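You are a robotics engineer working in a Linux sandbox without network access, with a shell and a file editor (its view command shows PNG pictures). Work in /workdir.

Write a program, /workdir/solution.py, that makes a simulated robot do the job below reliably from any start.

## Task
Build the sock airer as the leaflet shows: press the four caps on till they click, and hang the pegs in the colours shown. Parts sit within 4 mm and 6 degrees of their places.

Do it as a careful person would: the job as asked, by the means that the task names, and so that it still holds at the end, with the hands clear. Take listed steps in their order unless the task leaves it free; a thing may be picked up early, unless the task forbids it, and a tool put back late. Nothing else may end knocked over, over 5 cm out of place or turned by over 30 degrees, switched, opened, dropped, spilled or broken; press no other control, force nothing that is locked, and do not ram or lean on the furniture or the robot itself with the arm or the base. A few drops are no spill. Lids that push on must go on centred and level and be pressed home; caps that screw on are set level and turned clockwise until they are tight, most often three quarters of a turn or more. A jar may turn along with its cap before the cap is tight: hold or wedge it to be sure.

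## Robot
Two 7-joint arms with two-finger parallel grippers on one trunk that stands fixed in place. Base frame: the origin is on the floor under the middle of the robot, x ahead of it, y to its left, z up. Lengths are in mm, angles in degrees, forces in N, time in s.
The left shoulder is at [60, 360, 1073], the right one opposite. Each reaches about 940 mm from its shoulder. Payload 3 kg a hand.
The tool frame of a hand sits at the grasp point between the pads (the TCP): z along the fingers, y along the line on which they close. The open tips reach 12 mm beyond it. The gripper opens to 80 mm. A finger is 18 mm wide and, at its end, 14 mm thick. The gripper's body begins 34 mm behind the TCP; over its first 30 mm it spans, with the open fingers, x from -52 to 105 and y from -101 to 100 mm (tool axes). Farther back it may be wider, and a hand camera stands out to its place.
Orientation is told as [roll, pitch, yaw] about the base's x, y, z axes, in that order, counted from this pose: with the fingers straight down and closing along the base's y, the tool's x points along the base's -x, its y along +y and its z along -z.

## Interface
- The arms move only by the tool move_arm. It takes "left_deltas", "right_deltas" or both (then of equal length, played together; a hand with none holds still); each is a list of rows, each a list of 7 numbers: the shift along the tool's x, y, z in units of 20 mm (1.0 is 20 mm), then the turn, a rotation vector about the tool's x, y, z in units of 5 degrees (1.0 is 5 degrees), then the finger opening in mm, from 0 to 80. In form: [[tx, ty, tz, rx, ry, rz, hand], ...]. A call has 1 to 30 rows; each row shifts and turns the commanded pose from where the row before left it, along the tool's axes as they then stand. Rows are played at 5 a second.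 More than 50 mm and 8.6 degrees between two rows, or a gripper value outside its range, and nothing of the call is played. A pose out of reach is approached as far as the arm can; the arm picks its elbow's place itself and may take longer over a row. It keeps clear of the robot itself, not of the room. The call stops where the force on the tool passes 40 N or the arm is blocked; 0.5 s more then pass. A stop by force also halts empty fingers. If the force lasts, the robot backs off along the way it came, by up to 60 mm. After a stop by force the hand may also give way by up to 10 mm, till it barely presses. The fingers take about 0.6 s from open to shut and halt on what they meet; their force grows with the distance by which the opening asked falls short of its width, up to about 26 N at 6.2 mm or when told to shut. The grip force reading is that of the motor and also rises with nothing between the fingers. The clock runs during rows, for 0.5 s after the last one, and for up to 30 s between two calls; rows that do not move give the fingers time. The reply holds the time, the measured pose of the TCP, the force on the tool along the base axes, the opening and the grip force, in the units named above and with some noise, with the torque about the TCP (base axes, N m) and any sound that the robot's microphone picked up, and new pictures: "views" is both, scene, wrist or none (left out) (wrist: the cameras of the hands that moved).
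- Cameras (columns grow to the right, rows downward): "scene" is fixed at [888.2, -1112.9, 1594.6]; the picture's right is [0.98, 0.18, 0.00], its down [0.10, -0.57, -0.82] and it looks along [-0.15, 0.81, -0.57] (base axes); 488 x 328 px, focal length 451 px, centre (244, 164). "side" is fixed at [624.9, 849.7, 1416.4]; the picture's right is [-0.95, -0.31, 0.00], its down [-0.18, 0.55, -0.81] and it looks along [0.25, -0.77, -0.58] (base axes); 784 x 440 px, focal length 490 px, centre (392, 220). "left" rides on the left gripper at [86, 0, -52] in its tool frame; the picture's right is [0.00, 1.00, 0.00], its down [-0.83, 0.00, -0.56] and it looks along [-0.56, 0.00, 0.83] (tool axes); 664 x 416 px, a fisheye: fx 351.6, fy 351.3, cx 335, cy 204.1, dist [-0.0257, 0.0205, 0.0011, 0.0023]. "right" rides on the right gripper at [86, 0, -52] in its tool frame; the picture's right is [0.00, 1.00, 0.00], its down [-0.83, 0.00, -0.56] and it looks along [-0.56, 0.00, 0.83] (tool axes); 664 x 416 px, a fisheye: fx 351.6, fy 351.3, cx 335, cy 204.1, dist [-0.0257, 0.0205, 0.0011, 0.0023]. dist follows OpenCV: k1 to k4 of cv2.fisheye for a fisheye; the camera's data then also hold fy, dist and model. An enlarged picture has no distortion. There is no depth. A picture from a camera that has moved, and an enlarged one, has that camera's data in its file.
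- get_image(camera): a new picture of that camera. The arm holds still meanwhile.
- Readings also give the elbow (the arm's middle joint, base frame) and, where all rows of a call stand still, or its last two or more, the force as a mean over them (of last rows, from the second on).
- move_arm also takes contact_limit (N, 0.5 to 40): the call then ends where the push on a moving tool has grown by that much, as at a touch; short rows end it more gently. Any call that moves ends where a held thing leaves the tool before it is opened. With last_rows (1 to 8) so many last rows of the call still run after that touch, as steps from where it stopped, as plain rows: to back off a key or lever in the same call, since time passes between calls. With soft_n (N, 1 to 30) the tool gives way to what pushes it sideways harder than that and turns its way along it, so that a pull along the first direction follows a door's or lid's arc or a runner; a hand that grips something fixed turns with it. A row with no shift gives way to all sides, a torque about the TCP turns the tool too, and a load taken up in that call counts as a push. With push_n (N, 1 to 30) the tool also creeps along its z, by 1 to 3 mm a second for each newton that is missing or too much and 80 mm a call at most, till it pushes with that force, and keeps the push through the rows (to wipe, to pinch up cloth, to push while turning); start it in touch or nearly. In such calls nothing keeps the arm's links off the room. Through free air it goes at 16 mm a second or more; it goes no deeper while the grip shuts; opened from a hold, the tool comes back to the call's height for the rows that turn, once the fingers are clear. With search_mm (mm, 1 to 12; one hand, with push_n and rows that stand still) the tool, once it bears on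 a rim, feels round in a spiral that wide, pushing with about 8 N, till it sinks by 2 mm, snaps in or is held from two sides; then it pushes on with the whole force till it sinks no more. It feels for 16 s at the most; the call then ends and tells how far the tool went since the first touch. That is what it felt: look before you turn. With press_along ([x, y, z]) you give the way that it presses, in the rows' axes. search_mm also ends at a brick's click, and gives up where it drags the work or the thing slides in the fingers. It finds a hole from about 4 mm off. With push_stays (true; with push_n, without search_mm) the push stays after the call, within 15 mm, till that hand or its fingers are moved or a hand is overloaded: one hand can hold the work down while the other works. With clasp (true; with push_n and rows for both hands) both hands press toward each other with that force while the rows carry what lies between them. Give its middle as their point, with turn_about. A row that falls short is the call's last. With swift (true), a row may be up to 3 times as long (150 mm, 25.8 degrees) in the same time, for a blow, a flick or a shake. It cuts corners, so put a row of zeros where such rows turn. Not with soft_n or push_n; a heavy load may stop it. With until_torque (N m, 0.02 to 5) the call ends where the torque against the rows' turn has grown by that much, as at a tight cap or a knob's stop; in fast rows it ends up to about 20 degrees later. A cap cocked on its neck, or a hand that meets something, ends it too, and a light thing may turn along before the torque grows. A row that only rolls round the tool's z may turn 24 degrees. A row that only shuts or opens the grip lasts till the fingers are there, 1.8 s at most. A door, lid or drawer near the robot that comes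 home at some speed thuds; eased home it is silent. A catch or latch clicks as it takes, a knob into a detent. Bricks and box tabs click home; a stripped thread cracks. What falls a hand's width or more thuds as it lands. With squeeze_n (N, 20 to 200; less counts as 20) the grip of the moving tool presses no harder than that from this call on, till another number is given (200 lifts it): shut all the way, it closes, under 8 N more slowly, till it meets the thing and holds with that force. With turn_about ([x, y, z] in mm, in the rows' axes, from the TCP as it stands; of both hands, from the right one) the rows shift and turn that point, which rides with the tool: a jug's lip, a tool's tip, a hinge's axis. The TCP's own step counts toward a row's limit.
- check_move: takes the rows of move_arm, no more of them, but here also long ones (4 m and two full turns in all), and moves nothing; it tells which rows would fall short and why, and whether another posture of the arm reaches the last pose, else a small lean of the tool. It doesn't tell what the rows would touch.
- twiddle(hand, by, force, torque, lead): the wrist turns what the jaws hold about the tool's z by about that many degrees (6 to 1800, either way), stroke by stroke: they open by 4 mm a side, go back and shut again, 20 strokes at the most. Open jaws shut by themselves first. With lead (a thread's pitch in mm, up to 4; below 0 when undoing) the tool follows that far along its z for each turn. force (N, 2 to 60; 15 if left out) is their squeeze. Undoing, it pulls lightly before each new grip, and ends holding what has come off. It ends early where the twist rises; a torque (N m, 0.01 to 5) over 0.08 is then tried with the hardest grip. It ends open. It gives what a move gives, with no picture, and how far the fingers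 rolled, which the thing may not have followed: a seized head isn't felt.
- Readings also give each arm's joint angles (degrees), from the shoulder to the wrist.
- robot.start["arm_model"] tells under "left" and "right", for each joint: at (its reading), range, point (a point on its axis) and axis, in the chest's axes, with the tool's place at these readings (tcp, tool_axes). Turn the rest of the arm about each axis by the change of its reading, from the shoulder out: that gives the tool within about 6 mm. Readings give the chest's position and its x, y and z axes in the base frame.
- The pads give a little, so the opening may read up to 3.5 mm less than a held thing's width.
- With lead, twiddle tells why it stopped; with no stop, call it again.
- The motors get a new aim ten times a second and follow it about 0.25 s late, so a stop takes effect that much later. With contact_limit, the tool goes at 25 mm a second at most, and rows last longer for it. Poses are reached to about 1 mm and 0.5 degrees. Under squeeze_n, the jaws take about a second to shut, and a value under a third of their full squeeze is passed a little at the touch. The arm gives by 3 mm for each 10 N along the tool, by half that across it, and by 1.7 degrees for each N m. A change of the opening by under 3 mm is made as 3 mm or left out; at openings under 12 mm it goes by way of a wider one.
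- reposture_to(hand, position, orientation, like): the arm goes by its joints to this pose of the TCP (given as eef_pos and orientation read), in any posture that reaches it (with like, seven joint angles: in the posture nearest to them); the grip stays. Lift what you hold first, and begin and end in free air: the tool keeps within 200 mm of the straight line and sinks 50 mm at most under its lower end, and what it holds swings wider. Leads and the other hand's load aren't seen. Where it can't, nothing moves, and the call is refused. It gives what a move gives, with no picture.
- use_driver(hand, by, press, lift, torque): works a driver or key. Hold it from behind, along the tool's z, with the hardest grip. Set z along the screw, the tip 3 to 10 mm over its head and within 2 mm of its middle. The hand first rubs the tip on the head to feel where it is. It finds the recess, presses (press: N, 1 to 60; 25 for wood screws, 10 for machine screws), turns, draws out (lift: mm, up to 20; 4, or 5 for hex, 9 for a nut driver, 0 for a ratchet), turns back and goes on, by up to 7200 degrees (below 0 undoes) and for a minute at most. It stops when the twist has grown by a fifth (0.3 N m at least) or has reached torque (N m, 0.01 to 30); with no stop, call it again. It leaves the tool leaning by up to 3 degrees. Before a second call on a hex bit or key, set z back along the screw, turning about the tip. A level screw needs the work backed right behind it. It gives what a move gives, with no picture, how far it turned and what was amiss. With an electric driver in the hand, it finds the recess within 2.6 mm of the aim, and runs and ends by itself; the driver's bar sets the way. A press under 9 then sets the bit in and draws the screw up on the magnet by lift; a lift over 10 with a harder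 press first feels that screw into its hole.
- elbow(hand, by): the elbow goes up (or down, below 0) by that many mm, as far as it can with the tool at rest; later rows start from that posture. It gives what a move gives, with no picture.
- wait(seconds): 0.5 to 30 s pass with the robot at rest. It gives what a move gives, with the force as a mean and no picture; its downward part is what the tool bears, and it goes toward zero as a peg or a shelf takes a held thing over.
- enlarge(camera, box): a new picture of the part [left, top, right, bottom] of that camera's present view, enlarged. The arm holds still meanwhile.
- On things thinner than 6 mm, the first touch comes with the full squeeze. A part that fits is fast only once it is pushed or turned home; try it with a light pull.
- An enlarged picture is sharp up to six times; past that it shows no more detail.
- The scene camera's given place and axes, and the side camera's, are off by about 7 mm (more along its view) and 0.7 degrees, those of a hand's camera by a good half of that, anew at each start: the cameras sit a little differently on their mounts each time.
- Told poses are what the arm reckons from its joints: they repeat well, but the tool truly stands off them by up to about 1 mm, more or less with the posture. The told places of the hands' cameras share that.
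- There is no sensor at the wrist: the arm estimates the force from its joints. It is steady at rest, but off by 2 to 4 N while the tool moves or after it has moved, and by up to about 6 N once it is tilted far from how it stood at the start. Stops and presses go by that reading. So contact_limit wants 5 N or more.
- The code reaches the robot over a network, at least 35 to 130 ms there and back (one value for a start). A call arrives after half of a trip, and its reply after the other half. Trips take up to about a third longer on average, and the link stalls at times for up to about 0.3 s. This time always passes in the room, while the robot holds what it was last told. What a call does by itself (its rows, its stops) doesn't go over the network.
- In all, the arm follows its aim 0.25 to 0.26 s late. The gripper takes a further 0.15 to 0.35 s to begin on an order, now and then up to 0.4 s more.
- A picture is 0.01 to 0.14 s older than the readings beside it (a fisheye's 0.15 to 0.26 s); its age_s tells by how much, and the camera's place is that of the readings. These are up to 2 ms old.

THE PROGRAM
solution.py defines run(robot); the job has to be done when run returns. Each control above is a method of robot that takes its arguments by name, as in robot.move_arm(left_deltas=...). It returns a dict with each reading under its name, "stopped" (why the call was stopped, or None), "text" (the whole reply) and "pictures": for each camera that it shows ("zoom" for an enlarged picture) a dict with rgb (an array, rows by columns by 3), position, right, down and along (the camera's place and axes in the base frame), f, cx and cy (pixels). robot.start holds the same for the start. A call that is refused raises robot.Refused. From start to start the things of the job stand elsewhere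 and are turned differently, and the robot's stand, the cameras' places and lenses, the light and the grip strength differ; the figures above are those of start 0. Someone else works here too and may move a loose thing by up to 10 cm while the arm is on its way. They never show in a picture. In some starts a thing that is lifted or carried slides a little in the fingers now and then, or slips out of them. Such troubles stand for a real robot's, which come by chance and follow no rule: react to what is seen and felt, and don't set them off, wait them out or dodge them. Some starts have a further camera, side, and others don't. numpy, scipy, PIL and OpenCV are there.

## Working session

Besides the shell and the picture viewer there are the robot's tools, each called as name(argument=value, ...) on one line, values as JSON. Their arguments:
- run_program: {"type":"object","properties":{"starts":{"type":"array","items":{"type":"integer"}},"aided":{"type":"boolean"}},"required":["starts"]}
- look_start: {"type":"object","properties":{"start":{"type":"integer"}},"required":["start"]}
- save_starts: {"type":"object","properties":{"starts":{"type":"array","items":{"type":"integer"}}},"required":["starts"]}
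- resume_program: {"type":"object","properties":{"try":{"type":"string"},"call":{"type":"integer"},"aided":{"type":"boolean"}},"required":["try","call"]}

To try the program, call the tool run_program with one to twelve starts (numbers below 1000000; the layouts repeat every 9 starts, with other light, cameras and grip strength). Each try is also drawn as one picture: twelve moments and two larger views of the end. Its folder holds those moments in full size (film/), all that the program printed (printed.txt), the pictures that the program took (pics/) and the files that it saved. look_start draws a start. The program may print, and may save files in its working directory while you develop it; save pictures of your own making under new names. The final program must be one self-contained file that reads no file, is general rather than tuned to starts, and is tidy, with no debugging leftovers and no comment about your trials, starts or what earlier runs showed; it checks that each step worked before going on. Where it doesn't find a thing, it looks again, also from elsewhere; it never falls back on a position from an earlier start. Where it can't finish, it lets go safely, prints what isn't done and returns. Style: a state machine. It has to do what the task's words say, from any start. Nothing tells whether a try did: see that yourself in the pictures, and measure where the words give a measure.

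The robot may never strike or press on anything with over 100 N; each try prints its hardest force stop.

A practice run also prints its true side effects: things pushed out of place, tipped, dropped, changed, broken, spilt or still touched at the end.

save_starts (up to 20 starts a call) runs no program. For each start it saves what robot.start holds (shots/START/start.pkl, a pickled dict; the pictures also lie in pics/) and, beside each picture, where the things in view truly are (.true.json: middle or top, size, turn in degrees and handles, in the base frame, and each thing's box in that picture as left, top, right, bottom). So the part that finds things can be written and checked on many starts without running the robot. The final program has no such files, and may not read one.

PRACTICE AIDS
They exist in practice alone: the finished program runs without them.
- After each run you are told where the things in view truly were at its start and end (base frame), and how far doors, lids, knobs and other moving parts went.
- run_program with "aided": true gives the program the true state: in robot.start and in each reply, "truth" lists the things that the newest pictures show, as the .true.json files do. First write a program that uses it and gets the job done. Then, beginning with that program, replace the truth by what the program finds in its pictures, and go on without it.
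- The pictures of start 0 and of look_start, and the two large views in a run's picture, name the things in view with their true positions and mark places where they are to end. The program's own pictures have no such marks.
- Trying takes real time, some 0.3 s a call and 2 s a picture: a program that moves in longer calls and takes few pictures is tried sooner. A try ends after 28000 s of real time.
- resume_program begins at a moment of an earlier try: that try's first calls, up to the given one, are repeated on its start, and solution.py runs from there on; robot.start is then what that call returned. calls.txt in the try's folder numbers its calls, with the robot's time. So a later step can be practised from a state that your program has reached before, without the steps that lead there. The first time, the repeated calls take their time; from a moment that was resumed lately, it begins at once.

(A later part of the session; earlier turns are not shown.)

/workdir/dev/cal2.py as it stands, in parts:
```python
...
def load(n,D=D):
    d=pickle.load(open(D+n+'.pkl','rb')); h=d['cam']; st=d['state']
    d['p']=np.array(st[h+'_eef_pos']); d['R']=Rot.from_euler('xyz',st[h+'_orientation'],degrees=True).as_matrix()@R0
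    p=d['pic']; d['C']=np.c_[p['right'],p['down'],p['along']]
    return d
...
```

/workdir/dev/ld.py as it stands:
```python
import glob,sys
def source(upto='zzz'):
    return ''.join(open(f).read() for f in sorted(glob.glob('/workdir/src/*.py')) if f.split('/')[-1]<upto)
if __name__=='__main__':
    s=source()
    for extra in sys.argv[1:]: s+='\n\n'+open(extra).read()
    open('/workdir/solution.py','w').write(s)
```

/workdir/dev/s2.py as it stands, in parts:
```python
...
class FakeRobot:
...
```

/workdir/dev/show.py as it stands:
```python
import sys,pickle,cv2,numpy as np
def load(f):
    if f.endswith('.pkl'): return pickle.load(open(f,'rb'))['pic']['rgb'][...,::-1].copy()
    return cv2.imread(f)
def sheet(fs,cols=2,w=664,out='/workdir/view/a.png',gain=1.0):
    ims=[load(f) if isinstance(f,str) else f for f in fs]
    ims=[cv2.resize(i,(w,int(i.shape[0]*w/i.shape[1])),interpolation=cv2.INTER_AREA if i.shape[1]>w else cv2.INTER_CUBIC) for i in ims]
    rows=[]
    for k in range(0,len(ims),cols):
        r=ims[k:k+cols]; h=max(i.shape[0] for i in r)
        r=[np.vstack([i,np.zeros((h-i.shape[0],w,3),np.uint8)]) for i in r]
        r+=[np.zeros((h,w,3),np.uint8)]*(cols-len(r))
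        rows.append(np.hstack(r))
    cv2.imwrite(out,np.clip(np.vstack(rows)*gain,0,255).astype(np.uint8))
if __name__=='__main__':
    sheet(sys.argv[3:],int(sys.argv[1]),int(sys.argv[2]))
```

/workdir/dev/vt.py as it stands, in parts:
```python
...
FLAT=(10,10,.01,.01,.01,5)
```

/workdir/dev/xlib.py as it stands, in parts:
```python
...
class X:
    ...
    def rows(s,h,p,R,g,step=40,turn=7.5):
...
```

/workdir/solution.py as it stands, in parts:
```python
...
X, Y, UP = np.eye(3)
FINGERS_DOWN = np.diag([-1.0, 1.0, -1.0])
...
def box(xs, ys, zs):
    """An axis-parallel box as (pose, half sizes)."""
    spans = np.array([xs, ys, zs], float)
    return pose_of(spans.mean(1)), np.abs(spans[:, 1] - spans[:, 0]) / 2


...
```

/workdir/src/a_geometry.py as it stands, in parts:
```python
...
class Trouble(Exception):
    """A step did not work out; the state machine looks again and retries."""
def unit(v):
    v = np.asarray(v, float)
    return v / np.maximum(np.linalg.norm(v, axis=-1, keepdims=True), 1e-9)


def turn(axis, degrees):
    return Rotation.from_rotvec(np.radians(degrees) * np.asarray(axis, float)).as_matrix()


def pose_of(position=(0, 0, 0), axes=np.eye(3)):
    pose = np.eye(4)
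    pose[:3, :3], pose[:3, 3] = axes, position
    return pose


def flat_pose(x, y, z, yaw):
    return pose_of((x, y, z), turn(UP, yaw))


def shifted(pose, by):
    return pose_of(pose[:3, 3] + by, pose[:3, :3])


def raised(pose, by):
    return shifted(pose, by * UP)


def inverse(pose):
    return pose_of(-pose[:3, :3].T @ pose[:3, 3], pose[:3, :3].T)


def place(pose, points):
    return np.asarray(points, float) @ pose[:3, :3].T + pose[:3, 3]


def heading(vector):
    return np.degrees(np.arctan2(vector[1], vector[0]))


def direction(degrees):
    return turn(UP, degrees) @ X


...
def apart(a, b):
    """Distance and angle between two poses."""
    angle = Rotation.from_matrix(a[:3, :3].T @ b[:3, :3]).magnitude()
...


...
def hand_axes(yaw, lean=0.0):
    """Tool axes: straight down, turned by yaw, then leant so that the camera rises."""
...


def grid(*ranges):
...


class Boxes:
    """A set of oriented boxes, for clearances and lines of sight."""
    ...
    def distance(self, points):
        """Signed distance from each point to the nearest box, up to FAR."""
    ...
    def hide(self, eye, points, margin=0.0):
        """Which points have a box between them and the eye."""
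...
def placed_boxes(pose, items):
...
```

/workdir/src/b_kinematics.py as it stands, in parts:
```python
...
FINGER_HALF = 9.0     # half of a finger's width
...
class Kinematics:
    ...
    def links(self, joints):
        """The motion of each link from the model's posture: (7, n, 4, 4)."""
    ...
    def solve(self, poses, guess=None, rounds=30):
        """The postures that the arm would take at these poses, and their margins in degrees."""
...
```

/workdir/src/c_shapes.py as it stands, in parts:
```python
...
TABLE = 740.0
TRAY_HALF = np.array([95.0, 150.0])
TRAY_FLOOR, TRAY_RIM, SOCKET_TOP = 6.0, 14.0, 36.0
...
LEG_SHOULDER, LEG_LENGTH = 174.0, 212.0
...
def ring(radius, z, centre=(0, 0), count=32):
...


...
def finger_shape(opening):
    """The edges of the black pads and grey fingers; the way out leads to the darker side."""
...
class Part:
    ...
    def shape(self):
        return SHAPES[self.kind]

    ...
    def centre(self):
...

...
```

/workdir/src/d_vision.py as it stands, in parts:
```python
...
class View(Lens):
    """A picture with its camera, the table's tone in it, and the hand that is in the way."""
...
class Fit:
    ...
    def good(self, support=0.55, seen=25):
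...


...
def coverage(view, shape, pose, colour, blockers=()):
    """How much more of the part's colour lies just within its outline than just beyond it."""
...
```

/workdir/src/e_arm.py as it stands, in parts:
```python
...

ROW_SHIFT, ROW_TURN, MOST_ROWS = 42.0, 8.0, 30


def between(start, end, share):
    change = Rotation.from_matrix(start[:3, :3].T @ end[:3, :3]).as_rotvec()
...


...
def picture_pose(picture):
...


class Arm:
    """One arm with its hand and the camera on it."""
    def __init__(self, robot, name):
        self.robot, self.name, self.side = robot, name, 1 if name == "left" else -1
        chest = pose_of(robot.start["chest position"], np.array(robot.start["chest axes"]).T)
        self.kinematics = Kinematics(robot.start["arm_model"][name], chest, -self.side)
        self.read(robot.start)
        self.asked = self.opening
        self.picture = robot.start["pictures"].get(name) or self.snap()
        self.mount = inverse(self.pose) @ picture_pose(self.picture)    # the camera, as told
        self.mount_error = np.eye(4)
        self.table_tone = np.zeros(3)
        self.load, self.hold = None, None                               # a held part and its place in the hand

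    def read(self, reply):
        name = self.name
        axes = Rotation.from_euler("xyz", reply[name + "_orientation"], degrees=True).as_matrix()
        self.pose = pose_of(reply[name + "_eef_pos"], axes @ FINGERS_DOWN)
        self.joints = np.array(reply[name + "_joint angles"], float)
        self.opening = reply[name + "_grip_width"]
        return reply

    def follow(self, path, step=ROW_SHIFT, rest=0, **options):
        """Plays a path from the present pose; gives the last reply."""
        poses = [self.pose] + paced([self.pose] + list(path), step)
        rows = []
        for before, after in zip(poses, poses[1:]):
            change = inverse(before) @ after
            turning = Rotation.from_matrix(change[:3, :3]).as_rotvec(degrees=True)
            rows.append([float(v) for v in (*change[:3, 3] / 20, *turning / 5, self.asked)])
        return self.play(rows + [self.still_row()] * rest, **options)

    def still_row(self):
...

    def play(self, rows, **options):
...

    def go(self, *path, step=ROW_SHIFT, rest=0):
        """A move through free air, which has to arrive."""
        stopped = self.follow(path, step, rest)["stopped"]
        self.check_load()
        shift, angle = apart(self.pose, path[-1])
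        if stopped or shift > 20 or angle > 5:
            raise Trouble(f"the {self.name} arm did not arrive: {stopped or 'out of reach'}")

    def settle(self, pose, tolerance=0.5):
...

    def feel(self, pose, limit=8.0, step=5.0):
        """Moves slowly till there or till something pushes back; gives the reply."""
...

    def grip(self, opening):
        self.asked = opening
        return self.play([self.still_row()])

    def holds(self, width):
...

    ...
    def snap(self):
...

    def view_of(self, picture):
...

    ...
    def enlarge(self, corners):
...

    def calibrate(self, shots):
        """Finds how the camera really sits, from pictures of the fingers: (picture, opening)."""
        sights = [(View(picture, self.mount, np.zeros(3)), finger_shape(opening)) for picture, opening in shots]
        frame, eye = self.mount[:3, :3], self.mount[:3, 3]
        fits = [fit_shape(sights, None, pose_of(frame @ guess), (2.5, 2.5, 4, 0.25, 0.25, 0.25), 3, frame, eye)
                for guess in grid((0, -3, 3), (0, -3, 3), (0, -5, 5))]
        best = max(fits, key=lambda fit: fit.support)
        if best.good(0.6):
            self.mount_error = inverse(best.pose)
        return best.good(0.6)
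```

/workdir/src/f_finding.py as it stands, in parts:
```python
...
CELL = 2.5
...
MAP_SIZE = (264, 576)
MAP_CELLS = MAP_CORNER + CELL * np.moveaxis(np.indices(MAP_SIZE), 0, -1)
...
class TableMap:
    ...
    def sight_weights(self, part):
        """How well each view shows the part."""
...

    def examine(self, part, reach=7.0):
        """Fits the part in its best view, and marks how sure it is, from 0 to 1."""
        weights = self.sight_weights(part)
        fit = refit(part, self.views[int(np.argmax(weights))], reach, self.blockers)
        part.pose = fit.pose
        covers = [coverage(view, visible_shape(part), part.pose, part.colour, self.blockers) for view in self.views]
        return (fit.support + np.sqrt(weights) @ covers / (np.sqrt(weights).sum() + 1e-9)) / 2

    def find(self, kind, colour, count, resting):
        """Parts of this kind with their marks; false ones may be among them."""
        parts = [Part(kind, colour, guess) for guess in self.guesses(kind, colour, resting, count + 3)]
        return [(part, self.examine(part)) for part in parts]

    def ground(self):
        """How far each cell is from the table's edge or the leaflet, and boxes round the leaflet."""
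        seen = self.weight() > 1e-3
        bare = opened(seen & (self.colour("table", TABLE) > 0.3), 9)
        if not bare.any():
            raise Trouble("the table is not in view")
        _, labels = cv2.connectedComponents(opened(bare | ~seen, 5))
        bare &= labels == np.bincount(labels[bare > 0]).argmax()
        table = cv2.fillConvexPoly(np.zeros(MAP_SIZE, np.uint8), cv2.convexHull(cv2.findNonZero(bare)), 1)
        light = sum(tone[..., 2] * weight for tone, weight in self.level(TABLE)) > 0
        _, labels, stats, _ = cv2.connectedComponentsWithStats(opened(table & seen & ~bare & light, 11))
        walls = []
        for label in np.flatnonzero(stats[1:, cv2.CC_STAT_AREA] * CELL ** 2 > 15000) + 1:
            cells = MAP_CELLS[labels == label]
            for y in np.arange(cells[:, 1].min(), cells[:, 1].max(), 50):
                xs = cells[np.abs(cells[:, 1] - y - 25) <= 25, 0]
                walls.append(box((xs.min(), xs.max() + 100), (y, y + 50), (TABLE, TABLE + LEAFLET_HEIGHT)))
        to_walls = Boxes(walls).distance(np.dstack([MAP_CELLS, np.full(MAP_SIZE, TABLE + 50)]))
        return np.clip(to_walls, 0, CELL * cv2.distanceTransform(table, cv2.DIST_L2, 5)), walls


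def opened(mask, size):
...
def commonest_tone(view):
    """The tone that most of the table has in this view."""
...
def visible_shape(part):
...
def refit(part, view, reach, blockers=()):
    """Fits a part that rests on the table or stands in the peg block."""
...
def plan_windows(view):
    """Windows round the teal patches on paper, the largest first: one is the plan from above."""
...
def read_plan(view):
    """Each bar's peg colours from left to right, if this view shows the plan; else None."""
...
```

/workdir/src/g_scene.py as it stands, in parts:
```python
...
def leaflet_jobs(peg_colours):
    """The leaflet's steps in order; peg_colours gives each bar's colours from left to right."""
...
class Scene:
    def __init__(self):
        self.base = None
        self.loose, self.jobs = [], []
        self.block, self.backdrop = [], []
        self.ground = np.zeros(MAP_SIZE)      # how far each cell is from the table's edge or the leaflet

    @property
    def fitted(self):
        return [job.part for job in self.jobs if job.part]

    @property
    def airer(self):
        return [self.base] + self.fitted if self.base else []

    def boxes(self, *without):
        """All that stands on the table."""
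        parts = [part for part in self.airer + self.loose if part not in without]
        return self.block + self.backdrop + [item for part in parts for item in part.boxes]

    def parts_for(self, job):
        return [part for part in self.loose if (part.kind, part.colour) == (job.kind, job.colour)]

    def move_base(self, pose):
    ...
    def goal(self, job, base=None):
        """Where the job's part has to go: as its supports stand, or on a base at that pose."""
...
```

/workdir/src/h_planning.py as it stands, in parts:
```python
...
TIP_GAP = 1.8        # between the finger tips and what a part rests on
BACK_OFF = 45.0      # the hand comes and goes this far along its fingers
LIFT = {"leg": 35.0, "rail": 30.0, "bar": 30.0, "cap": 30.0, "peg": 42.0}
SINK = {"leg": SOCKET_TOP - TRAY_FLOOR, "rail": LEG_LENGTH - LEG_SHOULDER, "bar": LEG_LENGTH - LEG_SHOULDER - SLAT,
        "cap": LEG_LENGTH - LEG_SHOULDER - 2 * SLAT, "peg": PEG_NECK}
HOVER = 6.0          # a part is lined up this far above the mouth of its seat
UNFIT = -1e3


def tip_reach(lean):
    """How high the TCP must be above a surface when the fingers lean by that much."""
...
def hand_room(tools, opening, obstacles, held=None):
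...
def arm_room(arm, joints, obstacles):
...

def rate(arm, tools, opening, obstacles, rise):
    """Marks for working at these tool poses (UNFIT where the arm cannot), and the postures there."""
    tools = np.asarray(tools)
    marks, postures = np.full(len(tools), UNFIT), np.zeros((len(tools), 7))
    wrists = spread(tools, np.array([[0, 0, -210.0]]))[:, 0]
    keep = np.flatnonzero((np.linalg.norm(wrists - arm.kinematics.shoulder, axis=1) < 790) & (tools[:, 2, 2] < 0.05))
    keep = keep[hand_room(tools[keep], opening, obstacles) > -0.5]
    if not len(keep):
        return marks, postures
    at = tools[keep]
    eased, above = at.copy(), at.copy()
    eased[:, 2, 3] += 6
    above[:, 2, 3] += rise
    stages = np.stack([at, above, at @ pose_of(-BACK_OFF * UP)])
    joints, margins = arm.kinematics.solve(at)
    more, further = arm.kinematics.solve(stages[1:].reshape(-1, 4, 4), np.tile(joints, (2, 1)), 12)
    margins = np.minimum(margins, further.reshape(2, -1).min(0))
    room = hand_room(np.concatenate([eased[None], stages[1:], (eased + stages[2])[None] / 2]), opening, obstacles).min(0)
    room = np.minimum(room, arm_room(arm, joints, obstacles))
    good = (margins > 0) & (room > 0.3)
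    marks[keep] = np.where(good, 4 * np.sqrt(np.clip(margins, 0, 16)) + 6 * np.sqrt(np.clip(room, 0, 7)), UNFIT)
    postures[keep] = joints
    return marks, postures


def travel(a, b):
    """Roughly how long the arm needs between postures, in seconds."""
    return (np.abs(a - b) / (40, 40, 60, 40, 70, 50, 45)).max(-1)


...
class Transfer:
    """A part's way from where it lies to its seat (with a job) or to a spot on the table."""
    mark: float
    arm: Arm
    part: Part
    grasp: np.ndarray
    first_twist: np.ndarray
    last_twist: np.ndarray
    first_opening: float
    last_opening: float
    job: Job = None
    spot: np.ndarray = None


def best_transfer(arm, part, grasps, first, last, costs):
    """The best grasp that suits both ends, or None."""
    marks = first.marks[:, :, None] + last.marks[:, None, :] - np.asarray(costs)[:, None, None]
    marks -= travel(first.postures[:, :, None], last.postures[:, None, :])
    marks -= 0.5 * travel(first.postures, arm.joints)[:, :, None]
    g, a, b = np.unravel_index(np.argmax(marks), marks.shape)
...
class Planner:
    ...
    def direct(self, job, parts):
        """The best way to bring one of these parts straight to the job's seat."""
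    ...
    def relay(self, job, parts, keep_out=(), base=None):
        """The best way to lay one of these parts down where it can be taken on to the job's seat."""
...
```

View /workdir/view/a.png

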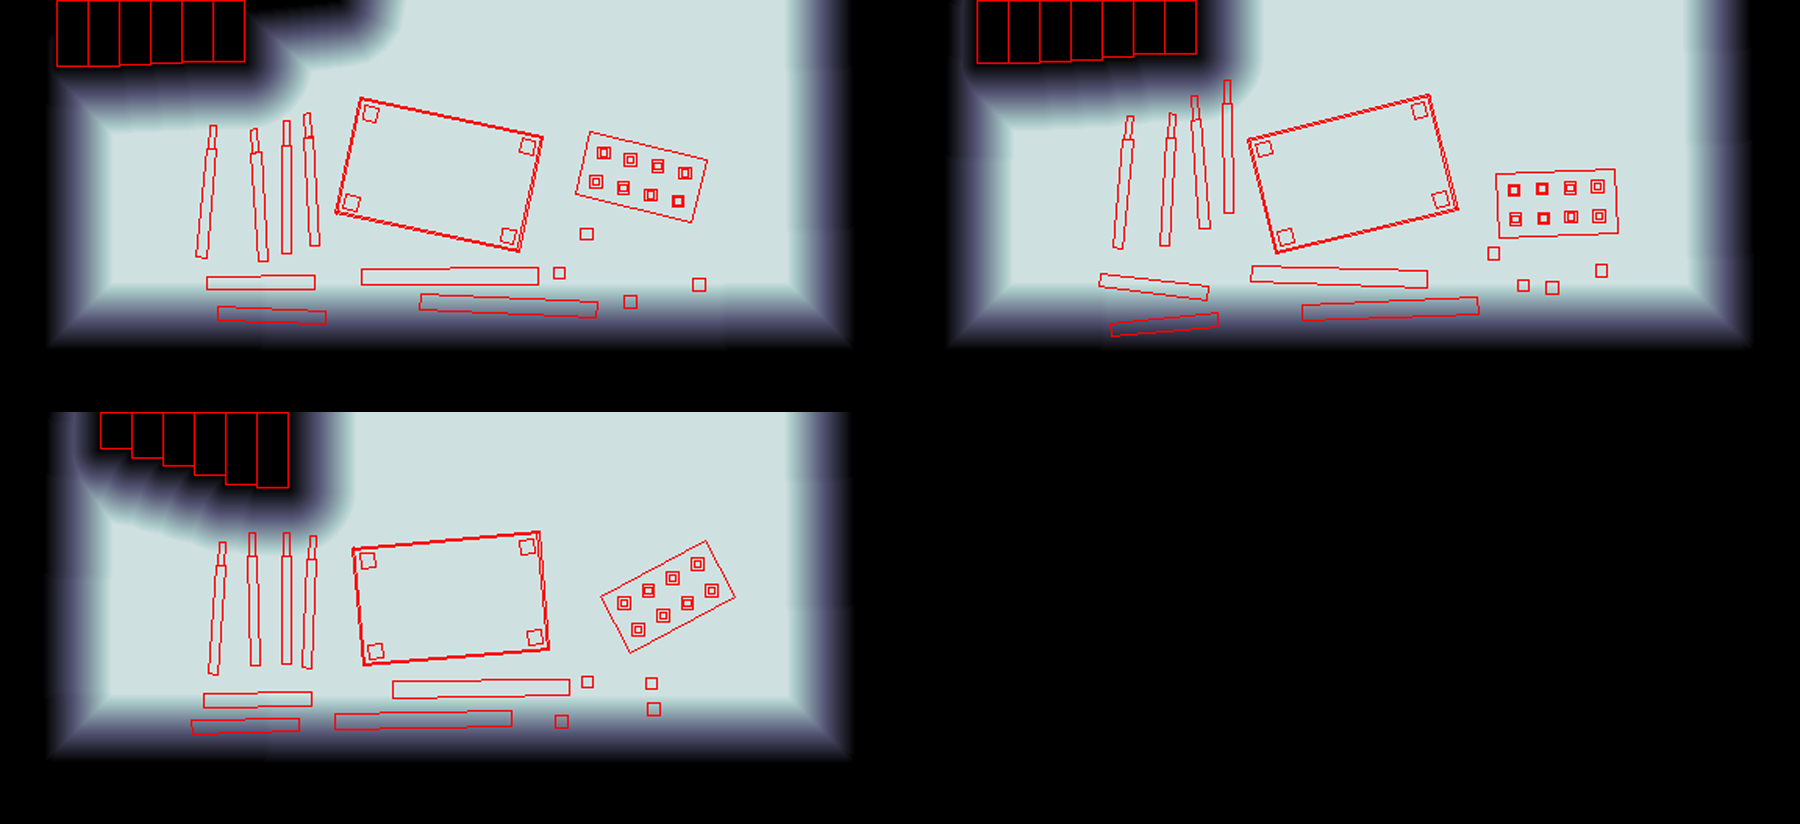

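```bash
cd /workdir; python3 - <<'E'
s=open('src/f_finding.py').read()
s=s.replace('''        _, labels, stats, _ = cv2.connectedComponentsWithStats(opened(table & seen & ~bare & light, 11))
        walls = []
        for label in np.flatnonzero(stats[1:, cv2.CC_STAT_AREA] * CELL ** 2 > 15000) + 1:
''','''        _, labels = cv2.connectedComponents(opened(table & seen & ~bare, 17))
        walls = []
        for label in np.flatnonzero(np.bincount(labels[light], minlength=1)[1:] * CELL ** 2 > 12000) + 1:
''')
a=s.index("    def examine("); b=s.index("    def find(")
s=s[:a]+'''    def examine(self, part, reach=7.0):
        """Fits the part in the views that show it well, and marks how sure it is, from 0 to 1."""
        weights = np.sqrt(self.sight_weights(part))
        chosen = [k for k in np.argsort(-weights)[:2] if weights[k] >= 0.4 * weights.max()]
        fits = [refit(part, self.views[k], reach, self.blockers) for k in chosen]
        marks = [(fit.support + coverage(self.views[k], visible_shape(part), fit.pose, part.colour, self.blockers)) / 2
                 for k, fit in zip(chosen, fits)]
        part.pose = fits[int(np.argmax(marks * weights[chosen]))].pose
        return np.average(marks, weights=weights[chosen] + 1e-9)

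'''+s[b:]
open('src/f_finding.py','w').write(s)

s=open('src/e_arm.py').read()
s=s.replace('''    def follow(self, path, step=ROW_SHIFT, rest=0, **options):
        """Plays a path from the present pose; gives the last reply."""
''','''    def follow(self, path, step=ROW_SHIFT, rest=0, opening=None, **options):
        """Plays a path from the present pose, then sets the fingers and rests; gives the last reply."""
''')
s=s.replace('''        return self.play(rows + [self.still_row()] * rest, **options)
''','''        self.asked = self.asked if opening is None else opening
        return self.play(rows + [self.still_row()] * rest, **options)
''')
s=s.replace('''    def go(self, *path, step=ROW_SHIFT, rest=0):
        """A move through free air, which has to arrive."""
        stopped = self.follow(path, step, rest)["stopped"]
''','''    def go(self, *path, step=ROW_SHIFT, rest=0, opening=None):
        """A move through free air, which has to arrive."""
        stopped = self.follow(path, step, rest, opening)["stopped"]
''')
open('src/e_arm.py','w').write(s)

s=open('src/h_planning.py').read()
s=s.replace("def travel(a, b):","def seconds_between(a, b):").replace(" travel("," seconds_between(")
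s+='''
    def viewpoint(self, point, distance, arms, hiding, yaws=range(0, 360, 30)):
        """An arm and a pose from which its camera sees the point from about that far."""
        obstacles, choices = Boxes(self.scene.boxes()), []
        angles = grid(yaws, (-15, 0, 15, 30), (1, 1.3, 1.7))
        for arm in arms:
            aims = [arm.mount[:3, 3] + share * distance * unit(arm.mount[:3, 2] + 0.1 * X) for share in angles[:, 2]]
            tools = np.array([pose_of(point, hand_axes(yaw, lean)) @ pose_of(-aim)
                              for (yaw, lean, _), aim in zip(angles, aims)])
            marks, postures = rate(arm, tools, arm.opening, obstacles, 0, roomy=12)
            marks -= seconds_between(postures, arm.joints) + 12 * angles[:, 2] + 4 * arm.parked
            for k in np.argsort(-marks)[:12]:
                hidden = Boxes(hiding).hide(place(tools[k], arm.mount[:3, 3]), point + ring(8, 0, count=6)).mean()
                choices.append((marks[k] - 40 * hidden, arm, tools[k]))
        mark, arm, tool = max(choices, key=lambda choice: choice[0])
        if mark < UNFIT / 2:
            raise Trouble("there is no place to look from")
        return arm, tool

    def route(self, arm, target):
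        """A clear way for the hand, with what it holds, to the target."""
        kinematics, obstacles = arm.kinematics, Boxes(self.scene.boxes(arm.load))
        held = place(arm.hold, arm.load.shape.skin) if arm.load else None
        (posture,), _ = kinematics.solve([target])
        count = int(np.clip(seconds_between(arm.joints, posture) * 8, 6, 40))
        shares = np.linspace(0, 1, count)
        postures = arm.joints + shares[:, None] * (posture - arm.joints)
        curve = kinematics.links(postures)[-1] @ kinematics.tool
        curve = np.array([between(arm.pose @ inverse(curve[0]) @ pose, target @ inverse(curve[-1]) @ pose, share)
                          for pose, share in zip(curve, shares)])

        def room(poses):
            return hand_room(np.array(poses), arm.opening, obstacles, held)

        def free_rises(pose):
            rises = np.arange(0, 250, 10)
            rooms = room([raised(pose, rise) for rise in rises])
            free = np.minimum.accumulate(rooms) > min(rooms[0] - 0.5, 3)
            return [rise for rise, ok in zip(rises, free) if ok and rise in (0, 30, 60, 100, 160, 240)]

        end_rooms = room([arm.pose, target])
        ways = grid(free_rises(arm.pose), free_rises(target), (0, 40, 90, 160), (0, 70, 150))
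        for wanted in (28, 14):
            for first, last, hump, draw_in in sorted(ways, key=lambda way: way @ (1, 1, 0.8, 2.5)):
                way, bulge = curve.copy(), 4 * shares * (1 - shares)
                way[:, 2, 3] += first + (last - first) * shares + hump * bulge
                way[:, 0, 3] -= draw_in * bulge
                from_ends = np.linalg.norm(way[:, None, :3, 3] - [arm.pose[:3, 3], target[:3, 3]], axis=2)
                if np.any(room(way) < np.minimum(wanted, (end_rooms - 1 + 0.2 * from_ends).min(1))):
                    continue
                joints, margins = kinematics.solve(way, postures, 10)
                if margins[1:].min() > min(margins[0], 0) - 3 and arm_room(arm, joints[1:], obstacles).min() > 0:
                    return [*way, target]
        raise Trouble(f"there is no clear way for the {arm.name} arm")

    def base_sweep(self, site):
        """The room that the base needs on its way to the site."""
        half = np.r_[TRAY_HALF + 12, 20]
        return [(raised(between(self.scene.base.pose, site, share), 20), half) for share in np.linspace(0, 1, 6)]

    def hook(self, site):
        """How to draw the base toward the site by the inside of a rim: arm, and tool in the base's frame."""
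        base = self.scene.base
        way = unit(site[:3, 3] - base.pose[:3, 3]) @ base.pose[:3, :3]
        side = 90 * round(heading(way) / 90)
        reach = np.abs(direction(side)[:2]) @ TRAY_HALF - 3 - HOOK_GAP - FINGER_HALF
        hooks = np.array([flat_pose(0, 0, 0, side) @ pose_of((reach, 0, TRAY_FLOOR + tip_reach(lean) + 0.5), axes)
                          for lean in (0, 10, 20, 30) for axes in (hand_axes(0, lean), hand_axes(180, -lean))])
        choices = []
        for arm in self.arms:
            marks, postures = rate(arm, base.pose @ hooks, 80, Boxes(self.scene.boxes()), 30)
            marks += rate(arm, site @ hooks, 80, Boxes(self.scene.boxes(*self.scene.airer)), 30)[0]
            choices += zip(marks - seconds_between(postures, arm.joints), itertools.repeat(arm), hooks)
        mark, arm, hook = max(choices, key=lambda choice: choice[0])
        return (arm, hook, direction(side)) if mark > UNFIT / 2 else None
'''
s=s.replace("UNFIT = -1e3\n","HOOK_GAP = 8.0       # between the fingers and the rim that they are to draw\nUNFIT = -1e3\n")
s=s.replace("def rate(arm, tools, opening, obstacles, rise):","def rate(arm, tools, opening, obstacles, rise, roomy=0.0):")
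s=s.replace("obstacles) > -0.5]","obstacles) > roomy - 0.5]")
open('src/h_planning.py','w').write(s)
s=open('src/e_arm.py').read()
s=s.replace('''    def read(self, reply):''','''    @property
    def parking(self):
        return pose_of((430, self.side * 480, 1080), hand_axes(0))

    @property
    def parked(self):
        return apart(self.pose, self.parking)[0] < 30

    def read(self, reply):''')
open('src/e_arm.py','w').write(s)
E
cd dev; python3 s2.py | cut -c1-100; grep -rn "sound\|heard\|click" /workdir/runs/*/printed.txt /workdir/runs/*/calls.txt | head; python3 -c "
import pickle;d=pickle.load(open('/workdir/shots/0/start.pkl','rb'));print(list(d)); print(d['arm_model']['left']['range'])"
```

```text
missing [] 4.7s [(np.int64(310), np.int64(215), np.int64(415), np.int64(320)), (np.int64(458), np.in
legs [[0.76, 0.94], [0.74, 0.94], [0.76, 0.94], [0.68, 0.93]]
missing [] 4.7s [(np.int64(290), np.int64(219), np.int64(391), np.int64(320)), (np.int64(444), np.in
legs [[0.77, 0.94], [0.75, 0.93], [0.56, 0.76], [0.67, 0.76]]
missing [] 5.3s [(np.int64(259), np.int64(198), np.int64(369), np.int64(307)), (np.int64(389), np.in
legs [[0.77, 0.95], [0.76, 0.94], [0.62, 0.85], [0.7, 0.82]]
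[(np.int64(0), np.int64(0), np.int64(287), np.int64(218)), (np.int64(199), np.int64(41), np.int64(32
['stopped', 'text', 'time', 'left_eef_pos', 'left_orientation', 'left_ft_force', 'left_torque', 'left_grip_width', 'left_gripper_force', 'left_joint angles', 'left_elbow', 'right_eef_pos', 'right_orientation', 'right_ft_force', 'right_torque', 'right_grip_width', 'right_gripper_force', 'right_joint angles', 'right_elbow', 'chest position', 'chest axes', 'pictures', 'arm_model']
[[-164.0, 164.0], [-99.0, 99.0], [-164.0, 164.0], [6.0, 174.0], [-164.0, 164.0], [-33.0, 179.0], [-209.0, 119.0]]
```

```bash
cd /workdir; python3 - <<'E'
s=open('src/e_arm.py').read()
a=s.index("    def calibrate(self, shots):")
s=s[:a]+'''    def calibrate(self):
        """Finds how the camera really sits, from pictures of the fingers at two openings."""
        sights = []
        for opening in (30, 80):
            self.grip(opening, rest=3)
            sights.append((View(self.snap(), self.mount, np.zeros(3)), finger_shape(self.opening)))
        frame, eye = self.mount[:3, :3], self.mount[:3, 3]
        fits = [fit_shape(sights, None, pose_of(frame @ guess), (2.5, 2.5, 4, 0.25, 0.25, 0.25), 3, frame, eye)
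                for guess in grid((0, -3, 3), (0, -3, 3), (0, -5, 5))]
        best = max(fits, key=lambda fit: fit.support)
        self.calibrated = best.good(0.6)
        if self.calibrated:
            self.mount_error = inverse(best.pose)

    def find_load(self, view, blockers):
        """Sees how the held part really sits between the fingers."""
        load, best = self.load, Fit(self.load.pose)
        for dx, dz, swing in SLIDES:
            guess = self.pose @ pose_of((dx, 0, dz), turn(Y, swing)) @ self.hold
            fit = fit_shape([(view, load.shape)], load.colour, guess, IN_HAND, 4, self.pose[:3, :3], self.pose[:3, 3],
                            blockers)
            best = max(best, fit, key=lambda item: item.support * item.good(0))
            if best.good(0.8):
                break
        if not best.good(0.45):
            raise Trouble(f"the {load.kind} sits badly in the {self.name} hand")
        load.pose, self.hold = best.pose, inverse(self.pose) @ best.pose

'''
s=s.replace('''    def grip(self, opening):
        self.asked = opening
        return self.play([self.still_row()])
''','''    def grip(self, opening, rest=1):
        self.asked = opening
        return self.play([self.still_row()] * rest)
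''')
s=s.replace('''        self.picture = robot.start["pictures"].get(name) or self.snap()
        self.mount = inverse(self.pose) @ picture_pose(self.picture)    # the camera, as told
        self.mount_error = np.eye(4)
''','''        picture = robot.start["pictures"].get(name) or self.snap()
        self.mount = inverse(self.pose) @ picture_pose(picture)         # the camera, as told
        self.mount_error, self.calibrated = np.eye(4), False
''')
s=s.replace('''MOST_ROWS = 42.0, 8.0, 30
''','''MOST_ROWS = 42.0, 8.0, 30
IN_HAND = (4, 0.4, 4, 0.7, 6, 0.7)      # the freedom of a held part, in the tool's axes
SLIDES = sorted(grid((0, -6, 6), (0, 6), (0, -8, 8, -18, 18)), key=np.linalg.norm)
''')
open('src/e_arm.py','w').write(s)
E
cat > src/i_builder.py <<'E'


# --------------------------------------------------------------------------
# The state machine
# --------------------------------------------------------------------------

SITE = flat_pose(688, -5, TABLE, 0)       # with the base here, the arms reach every seat
LOOKOUTS = ((620, 230, 1030, 15), (640, 230, 1060, -15))
ASIDE = ((0, 0), (40, 130), (40, -130), (80, 50))
SEATED = {"leg": (2, 2, 0.5, 1.5, 1.5, 1), "rail": (3, 3, 3, 1, 2, 1.5), "bar": (3, 3, 3, 1, 2, 1.5),
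          "cap": (1.5, 1.5, 3, 1, 1, 0.01), "peg": (1.5, 1.5, 3, 2, 2, 0.01)}
MOST_SETBACKS = 25


class State(Enum):
    LOOK_ROUND = auto()
    READ_LEAFLET = auto()
    TAKE_STOCK = auto()
    CHOOSE = auto()
    MOVE_BASE = auto()
    SIGHT_PINS = auto()
    REACH = auto()
    GRASP = auto()
    LAY_DOWN = auto()
    ALIGN = auto()
    INSERT = auto()
    PRESS = auto()
    RELEASE = auto()
    VERIFY = auto()
    RECOVER = auto()
    FINISH = auto()
    DONE = auto()


class Builder:
    """Each state is the method of the same name, which gives the next state."""

    def __init__(self, robot):
        self.robot = robot
        self.arms = [Arm(robot, "right"), Arm(robot, "left")]
        self.scene = Scene()
        self.planner = Planner(self.scene, self.arms)
        self.views, self.stale = [], True
        self.transfer = None
        self.setbacks = self.searches = self.tries = 0

    def run(self, state=State.LOOK_ROUND):
        while state is not State.DONE:
            try:
                state = getattr(self, state.name.lower())()
            except (Trouble, self.robot.Refused) as trouble:
                print(f"Setback in {state.name}: {trouble}")
                self.setbacks += 1
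                state = State.RECOVER if self.setbacks < MOST_SETBACKS else State.DONE

    def travel(self, arm, target, opening=None):
        for other in self.arms:
            if other is not arm:
                self.park(other)
        arm.go(*self.planner.route(arm, target), rest=2, opening=opening)

    def park(self, arm):
        if not arm.parked:
            arm.go(*self.planner.route(arm, arm.parking))

    def go_to_lookout(self, arm, lookout, opening):
        (x, y, z, lean), (dx, dy) = lookout, ASIDE[self.searches % len(ASIDE)]
        self.travel(arm, pose_of((x + dx, arm.side * (y + dy), z), hand_axes(0, lean)), opening)

    # ---- finding out how things stand

    def look_round(self):
        self.views = []
        for arm in self.arms:
            self.go_to_lookout(arm, LOOKOUTS[0], 80)
            if not arm.calibrated:
                arm.calibrate()
            down = arm.look()
            arm.table_tone = down.table_tone = commonest_tone(down)
            self.go_to_lookout(arm, LOOKOUTS[1], 80)
            self.views += [down, arm.look()]
        return State.TAKE_STOCK if self.scene.jobs else State.READ_LEAFLET

    def read_leaflet(self):
        for arm, view in zip(self.arms[::-1], self.views[::-2]):
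            for window in plan_windows(view):
                self.go_to_lookout(arm, LOOKOUTS[1], 80)
                colours = read_plan(arm.enlarge(window))
                if colours:
                    print("Pegs from left to right:", colours)
                    self.scene.jobs = leaflet_jobs(colours)
                    return State.TAKE_STOCK
        self.searches += 1
        raise Trouble("the leaflet's plan is not to be seen")

    def take_stock(self):
        self.searches += 1
        missing = self.scene.take_stock(self.views)
        if missing and self.searches < len(ASIDE):
            print("Looking again for:", missing)
            return State.LOOK_ROUND
        self.stale, self.searches = False, 0
        return State.CHOOSE

    def choose(self):
        if self.stale:
            return State.LOOK_ROUND
        scene = self.scene
        job = next((job for job in scene.jobs if not job.done), None)
        if job is None:
            return State.FINISH
        offset = scene.base.pose[:2, 3] - SITE[:2, 3]
        if not scene.fitted and (np.abs(offset).max() > 16 or apart(scene.base.pose, SITE)[1] > 7):
            return self.make_way()
        parts = scene.parts_for(job)
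        if not parts:
            raise Trouble(f"there is no part for the {job.name}")
        self.transfer = self.planner.direct(job, parts) or self.planner.relay(job, parts)
        if not self.transfer:
            raise Trouble(f"no hand can fetch the {job.name}")
        return State.SIGHT_PINS if self.transfer.job and job.kind in ("rail", "bar") else State.REACH

    def make_way(self):
        """Lays aside what lies in the base's way."""
        sweep = self.planner.base_sweep(SITE)
        in_the_way = [part for part in self.scene.loose if Boxes(sweep).distance(part.skin).min() < 0]
        keep_out = sweep + placed_boxes(SITE, [box((-85, 85), (-140, 140), (0, 220))])
        for part in sorted(in_the_way, key=lambda part: part.kind == "bar"):
            job = next(job for job in self.scene.jobs if part in self.scene.parts_for(job))
            self.transfer = self.planner.relay(job, [part], keep_out, SITE)
            if self.transfer:
                return State.REACH
        if in_the_way:
            raise Trouble("the base's way cannot be cleared")
        return State.MOVE_BASE

    def find_base(self, view, reach, pivot=None):
        base = self.scene.base
        fit = fit_shape([(view, base.shape)], base.colour, base.pose, FLAT, reach, pivot=pivot,
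                        blockers=self.scene.boxes(base))
        if not fit.good(0.45):
            raise Trouble("the base is not where it was")
        self.scene.move_base(fit.pose)

    def move_base(self):
        choice = self.planner.hook(SITE)
        if not choice:
            raise Trouble("no hand can draw the base near")
        (arm, hook, outward), base = choice, self.scene.base
        self.travel(arm, raised(base.pose @ hook, 80), 80)
        self.find_base(arm.look(), 7)
        arm.go(raised(base.pose @ hook, 25))
        if arm.feel(base.pose @ hook)["stopped"]:
            raise Trouble("the fingers met something over the base")
        hooked = shifted(hook, (HOOK_GAP + 2) * outward)
        arm.go(base.pose @ hooked, SITE @ hooked, step=10)
        self.scene.move_base(SITE)
        arm.go(SITE @ hook, raised(SITE @ hook, 80), step=16, rest=2)
        self.find_base(arm.look(), 16)
        return State.CHOOSE

    def sight_pins(self):
        """The legs lean a little in their sockets: sees where the pins really are."""
        for support in self.transfer.job.on:
            leg = support.part
            pin = place(leg.pose, (LEG_LENGTH - 15) * UP)
            arm, tool = self.planner.viewpoint(pin, 150, [self.transfer.arm], self.scene.boxes(leg))
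            self.travel(arm, tool)
            fit = fit_shape([(arm.look(), leg.shape)], leg.colour, leg.pose, (4, 4, 0.01, 1, 1, 1), 6, pivot=pin,
                            blockers=self.scene.boxes(leg))
            if not fit.good(0.45):
                raise Trouble(f"the {support.name} is not where it was")
            leg.pose = fit.pose
        return State.REACH

    # ---- fetching a part

    def reach(self):
        transfer = self.transfer
        arm, part = transfer.arm, transfer.part
        self.travel(arm, transfer.pick @ BACKED_OFF, transfer.first_opening)
        fit = refit(part, arm.look(), 7, self.scene.boxes(part))
        if not fit.good():
            raise Trouble(f"the {part.kind} is not where it was")
        part.pose = fit.pose
        return State.GRASP

    def grasp(self):
        transfer = self.transfer
        arm, part, pick = transfer.arm, transfer.part, transfer.pick
        arm.go(pick @ pose_of(-25 * UP), step=14)
        if arm.feel(pick)["stopped"]:
            raise Trouble(f"the fingers met something beside the {part.kind}")
        arm.settle(pick)
        arm.grip(0)
        if not arm.holds(part.shape.width):
            raise Trouble(f"the fingers missed the {part.kind}")
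        transfer.origin = part.pose = part.pose @ transfer.first_twist
        arm.load, arm.hold = part, inverse(arm.pose) @ part.pose
        arm.go(raised(arm.pose, LIFT[part.kind]), step=14)
        self.tries = 0
        return State.ALIGN if transfer.job else State.LAY_DOWN

    def lay_down(self):
        transfer = self.transfer
        arm, part = transfer.arm, transfer.part
        down = transfer.spot @ transfer.last_twist @ inverse(arm.hold)
        self.travel(arm, raised(down, LIFT[part.kind]))
        arm.feel(raised(down, -0.5))
        self.let_go(arm, transfer.last_opening)
        part.pose = transfer.spot
        return State.CHOOSE

    def let_go(self, arm, opening):
        arm.load = None
        arm.grip(opening)
        arm.go(arm.pose @ BACKED_OFF, step=14, rest=2)

    # ---- fitting it

    def seat_pose(self, height=0.0):
        """The tool's pose with the held part that high above its seat."""
        transfer = self.transfer
        return raised(self.scene.goal(transfer.job) @ transfer.last_twist @ inverse(transfer.arm.hold), height)

    def find_support(self, view):
        job, load = self.transfer.job, self.transfer.part
        seat = self.scene.goal(job)[:3, 3]
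        if job.kind == "leg":
            self.find_base(view, 6, seat)
        elif job.kind in ("cap", "peg"):
            bar = job.on[0].part
            fit = fit_shape([(view, bar.shape)], bar.colour, bar.pose, (4, 4, 0.01, 0.01, 0.01, 2), 6,
                            pivot=np.r_[seat[:2], bar.pose[2, 3]], blockers=self.scene.boxes(bar))
            if not fit.good(0.45):
                raise Trouble(f"the {job.on[0].name} is not where it was")
            bar.pose = fit.pose

    def align(self):
        arm, part = self.transfer.arm, self.transfer.part
        hover = SINK[part.kind] + HOVER
        self.travel(arm, self.seat_pose(hover + 10))
        for look in range(4):
            view = arm.look()
            arm.find_load(view, self.scene.boxes(part))
            self.find_support(view)
            shift, angle = apart(arm.pose, self.seat_pose(hover))
            if shift < 2 and angle < 1.5:
                arm.settle(self.seat_pose(hover))
                return State.INSERT
            arm.go(self.seat_pose(hover), step=8, rest=2)
        raise Trouble(f"the {part.kind} cannot be lined up")

    def insert(self):
        arm, part = self.transfer.arm, self.transfer.part
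        seat = self.seat_pose()
        arm.feel(raised(seat, -1), step=3)
        if part.kind == "cap":
            return State.PRESS
        if arm.pose[2, 3] < seat[2, 3] + 2.5:
            return State.RELEASE
        self.tries += 1
        arm.go(self.seat_pose(SINK[part.kind] + HOVER), step=8)
        if self.tries > 2:
            raise Trouble(f"the {part.kind} does not go in")
        return State.ALIGN

    def press(self):
        arm = self.transfer.arm
        arm.feel(raised(self.seat_pose(), -10), limit=25, step=1.5)
        arm.go(self.seat_pose(), step=3)
        return State.RELEASE

    def release(self):
        transfer = self.transfer
        self.scene.loose.remove(transfer.part)
        transfer.job.part = transfer.part
        transfer.part.pose = self.scene.goal(transfer.job)
        self.let_go(transfer.arm, transfer.last_opening)
        return State.VERIFY

    def verify(self):
        job, arm = self.transfer.job, self.transfer.arm
        part = job.part
        fit = fit_shape([(arm.look(), part.shape)], part.colour, part.pose, SEATED[part.kind], 5,
                        blockers=self.scene.boxes(part))
        shift, angle = apart(fit.pose, part.pose)
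        if not fit.good(0.45) or shift > 5 or angle > 4:
            job.part = None
            raise Trouble(f"the {job.name} is not in its place")
        job.done = True
        print("Fitted the", job.name)
        return State.CHOOSE

    # ---- setbacks, and the end

    def recover(self):
        self.stale = True
        for arm in self.arms:
            if arm.load and arm.holds(arm.load.shape.width):
                transfer = self.transfer
                transfer.job, transfer.spot = None, transfer.origin
                transfer.last_twist, transfer.last_opening = np.eye(4), transfer.first_opening
                return State.LAY_DOWN
            if arm.load or arm.asked == 0:
                self.let_go(arm, self.transfer.first_opening)
        return State.CHOOSE

    def finish(self):
        for arm in self.arms:
            self.park(arm)
        return State.DONE


def run(robot):
    Builder(robot).run()
E
python3 - <<'E'
s=open('/workdir/src/h_planning.py').read()
s=s.replace('''    spot: np.ndarray = None

''','''    spot: np.ndarray = None
    origin: np.ndarray = None

    @property
    def pick(self):
        return self.part.pose @ self.first_twist @ self.grasp

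''')
s=s.replace("BACK_OFF = 45.0      # the hand comes and goes this far along its fingers","BACKED_OFF = pose_of(-45 * UP)      # the hand comes and goes along its fingers").replace("pose_of(-BACK_OFF * UP)","BACKED_OFF")
open('/workdir/src/h_planning.py','w').write(s)
E
cd dev; cat > mock.py <<'E'
"""kinematic mock: no pictures, true poses"""
exec(open('vt.py').read())
import time,json,glob,copy
COL={'far':('purple','purple','blue','blue'),'near':('red','red','yellow','yellow')}
class Mock:
    class Refused(Exception): pass
    def __init__(s,st): s.start=st; s.t=0; s.calls=0; s.pics=0; s.worst=99
    def move_arm(s,left_deltas=None,right_deltas=None,**kw):
        arm=s.B.arms[1 if left_deltas else 0]; rows=left_deltas or right_deltas; P=arm.pose; q=arm.joints[None]; s.calls+=1
        for r in rows:
            assert np.linalg.norm(r[:3])*20<=50 and np.linalg.norm(r[3:6])*5<=8.6
            P=P@pose_of(np.array(r[:3])*20,Rotation.from_rotvec(np.array(r[3:6])*5,degrees=True).as_matrix())
            q,m=arm.kinematics.solve([P],q,6)
            if m[0]<-6: print('   margin',arm.name,m,q.round(),P[:3,3])
        s.t+=len(rows)*.2+.5; g=rows[-1][6]
        if g==0: g=s.B.transfer.part.shape.width-.5
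        n=arm.name
        return {'stopped':None,'text':'click',n+'_eef_pos':P[:3,3],n+'_orientation':Rotation.from_matrix(P[:3,:3]@FINGERS_DOWN).as_euler('xyz',degrees=True),n+'_joint angles':q[0],n+'_grip_width':g,n+'_ft_force':np.zeros(3)}
def fit_shape(sights,colour,pose,*a,**k): return Fit(pose,.9,200)
def look(s): s.robot.pics+=1; return None
Arm.look=look
LAY=pickle.load(open('layouts.pkl','rb'))
def mock(k,quiet=False):
    st=pickle.load(open('/workdir/shots/%d/start.pkl'%k,'rb')); R=Mock(st); B=R.B=Builder(R); S=B.scene; L=LAY[k%9]
    S.jobs=leaflet_jobs(COL); S.base=Part(*L['base']); S.loose=[Part(*p) for p in L['loose']]; S.block,S.backdrop,S.ground=L['block'],L['backdrop'],L['ground']; B.stale=False
    state=State.CHOOSE; t0=time.time(); out=[]
    while state not in(State.DONE,State.LOOK_ROUND):
        t=time.time(); old=state
        try: state=getattr(B,state.name.lower())()
        except Trouble as e: print('TROUBLE',old,e); break
        if old is State.CHOOSE and state in(State.REACH,State.SIGHT_PINS):
            T=B.transfer; p=T.pick; e=(S.goal(T.job) if T.job else T.spot)@T.last_twist@T.grasp
            d=lambda p:'(%d,%d) y%d l%d'%(*p[:2,3],heading(-p[:3,0]),np.degrees(np.arcsin(p[2,0])))
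            out.append('%s %s %s -> %s %s m%d o%d/%d %.0fs'%(T.arm.name[0],T.part.kind,d(p),T.job.name if T.job else 'SPOT',d(e),T.mark,T.first_opening,T.last_opening,time.time()-t))
            if not quiet: print(out[-1])
    print('layout',k,'done',sum(j.done for j in S.jobs),'transfers',len(out),'sim %.0f s, calls %d, pics %d, cpu %.0f'%(R.t,R.calls,R.pics,time.time()-t0))
    return B
import builtins
def print(*a,**k):
    if not str(a[0]).startswith('Fitted'): builtins.print(*a,**k,flush=True)
if __name__=='__main__':
    for k in sys.argv[1:]: B=mock(int(k),len(sys.argv)>2)
E
cat > mklay.py <<'E'
exec(open('s2.py').read().split("def survey_views")[0])
import json,glob
from scipy.spatial.transform import Rotation
out={}
for k in range(9):
    st=pickle.load(open('/workdir/shots/%d/start.pkl'%k,'rb')); V=[]
    for kk in (k,k+9):
      st=pickle.load(open('/workdir/shots/%d/start.pkl'%kk,'rb'))
      for h in('left','right'):
        a=Arm(FakeRobot(st),h); v=a.view_of(st['pictures'][h]); 
        try: v.table_tone=commonest_tone(v); V.append(v)
        except Exception as e: print(e)
    T={}
    for f in glob.glob('/workdir/shots/%d/pics/*.true.json'%k):
        for t in json.load(open(f))['things']: T[tuple(t['centre'])]=t
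    S=Scene(); S.jobs=leaflet_jobs(COL); print(k,S.take_stock(V),len(T),len(S.backdrop),S.base.pose[:2,3],[p.centre[:2].round() for p in S.loose if p.kind=='cap'])
    g=np.minimum(np.minimum(MAP_CELLS[...,0]-570,640-abs(MAP_CELLS[...,1])),Boxes([box((1005,1200),(100,560),(740,1010))]).distance(np.dstack([MAP_CELLS,np.full(MAP_SIZE,790.)])))
    out[k]=dict(base=('base','teal',S.base.pose),loose=[(p.kind,p.colour,p.pose) for p in S.loose],block=S.block,backdrop=[box((1005,1200),(100,560),(740,1010))],ground=g)
pickle.dump(out,open('layouts.pkl','wb'))
E
python3 mklay.py
```

```text
0 [] 16 10 [834.39   9.27] [array([ 661., -239.]), array([ 668., -289.]), array([ 704., -328.]), array([ 718., -410.])]
1 [('peg', 'yellow')] 16 0 [851.68  20.71] [array([ 758., -222.]), array([ 697., -171.]), array([ 677., -401.]), array([ 648., -291.])]
2 [] 16 0 [849.62  -4.8 ] [array([ 664., -321.]), array([ 668., -276.]), array([ 720., -228.]), array([ 691., -400.])]
3 [] 16 11 [831.82  -7.09] [array([ 695., -324.]), array([ 654., -327.]), array([ 630., -176.]), array([ 696., -217.])]
4 [] 16 10 [851.93   4.84] [array([ 680., -196.]), array([ 669., -238.]), array([ 644., -395.]), array([ 669., -332.])]
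5 [] 16 10 [850.68  11.68] [array([ 724., -222.]), array([ 659., -270.]), array([ 614., -311.]), array([ 726., -368.])]
6 [] 16 10 [851.3   -8.16] [array([ 706., -278.]), array([ 639., -344.]), array([ 688., -358.]), array([ 599., -168.])]
7 [] 16 5 [853.17  -4.66] [array([ 824., -217.]), array([ 658., -358.]), array([ 706., -277.]), array([ 696., -189.])]
8 [] 16 10 [845.88  16.79] [array([ 689., -209.]), array([ 693., -289.]), array([ 735., -333.]), array([ 735., -399.])]
```

```bash
cd /workdir/dev; timeout 560 python3 mock.py 0
```

```text
l rail (679,241) y82 l0 -> SPOT (770,420) y0 l0 m61 o34/34 1s
r bar (616,-12) y92 l0 -> SPOT (770,-490) y0 l0 m61 o38/38 1s
r bar (677,-44) y93 l0 -> SPOT (770,-560) y0 l0 m62 o38/38 0s
l leg (843,212) y5 l-10 -> SPOT (776,490) y-180 l-10 m56 o28/28 1s
l leg (761,490) y180 l34 -> far right leg (760,-124) y-90 l-54 m58 o28/28 0s
l leg (856,351) y6 l-10 -> SPOT (761,490) y-180 l-10 m56 o28/28 1s
l leg (761,490) y180 l34 -> near right leg (615,-124) y-90 l-54 m60 o28/28 0s
l leg (806,265) y2 l0 -> SPOT (788,199) y149 l0 m55 o28/28 1s
l leg (775,207) y149 l34 -> far left leg (760,131) y-90 l-54 m61 o28/28 0s
l leg (821,307) y0 l0 -> SPOT (811,315) y180 l0 m58 o28/28 1s
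l leg (811,315) y180 l34 -> near left leg (615,131) y-90 l-54 m61 o28/28 0s
l rail (770,420) y180 l10 -> right rail (687,-132) y-179 l10 m58 o34/34 0s
l rail (621,288) y-86 l0 -> left rail (688,122) y-179 l0 m61 o34/34 0s
r bar (770,-560) y0 l-14 -> far bar (760,-4) y89 l-14 m57 o38/38 0s
r bar (770,-490) y0 l0 -> near bar (615,-5) y89 l0 m62 o38/38 0s
r cap (718,-410) y-179 l30 -> far left cap (760,123) y-165 l29 m60 o32/32 1s
r cap (660,-239) y149 l0 -> far right cap (760,-132) y104 l0 m62 o32/32 1s
r cap (703,-327) y44 l0 -> near left cap (615,122) y119 l0 m62 o32/32 1s
r cap (667,-288) y44 l0 -> near right cap (615,-133) y74 l0 m62 o32/32 1s
r peg (799,-348) y150 l20 -> purple peg 1 of the far bar (760,70) y-150 l20 m61 o32/32 0s
r peg (818,-207) y75 l-20 -> purple peg 2 of the far bar (760,20) y74 l-19 m59 o32/32 0s
r peg (780,-262) y134 l9 -> blue peg 3 of the far bar (760,-29) y164 l10 m62 o32/32 0s
r peg (834,-295) y134 l9 -> blue peg 4 of the far bar (760,-79) y149 l10 m62 o32/32 0s
r peg (789,-305) y119 l0 -> red peg 1 of the near bar (615,69) y179 l0 m62 o32/32 1s
r peg (824,-251) y150 l10 -> red peg 2 of the near bar (615,19) y149 l10 m62 o32/32 0s
r peg (769,-219) y134 l0 -> yellow peg 3 of the near bar (615,-30) y179 l0 m62 o32/32 1s
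r peg (845,-337) y149 l10 -> yellow peg 4 of the near bar (615,-80) y134 l10 m62 o32/32 0s
layout 0 done 20 transfers 27 sim 589 s, calls 290, pics 97, cpu 22
```

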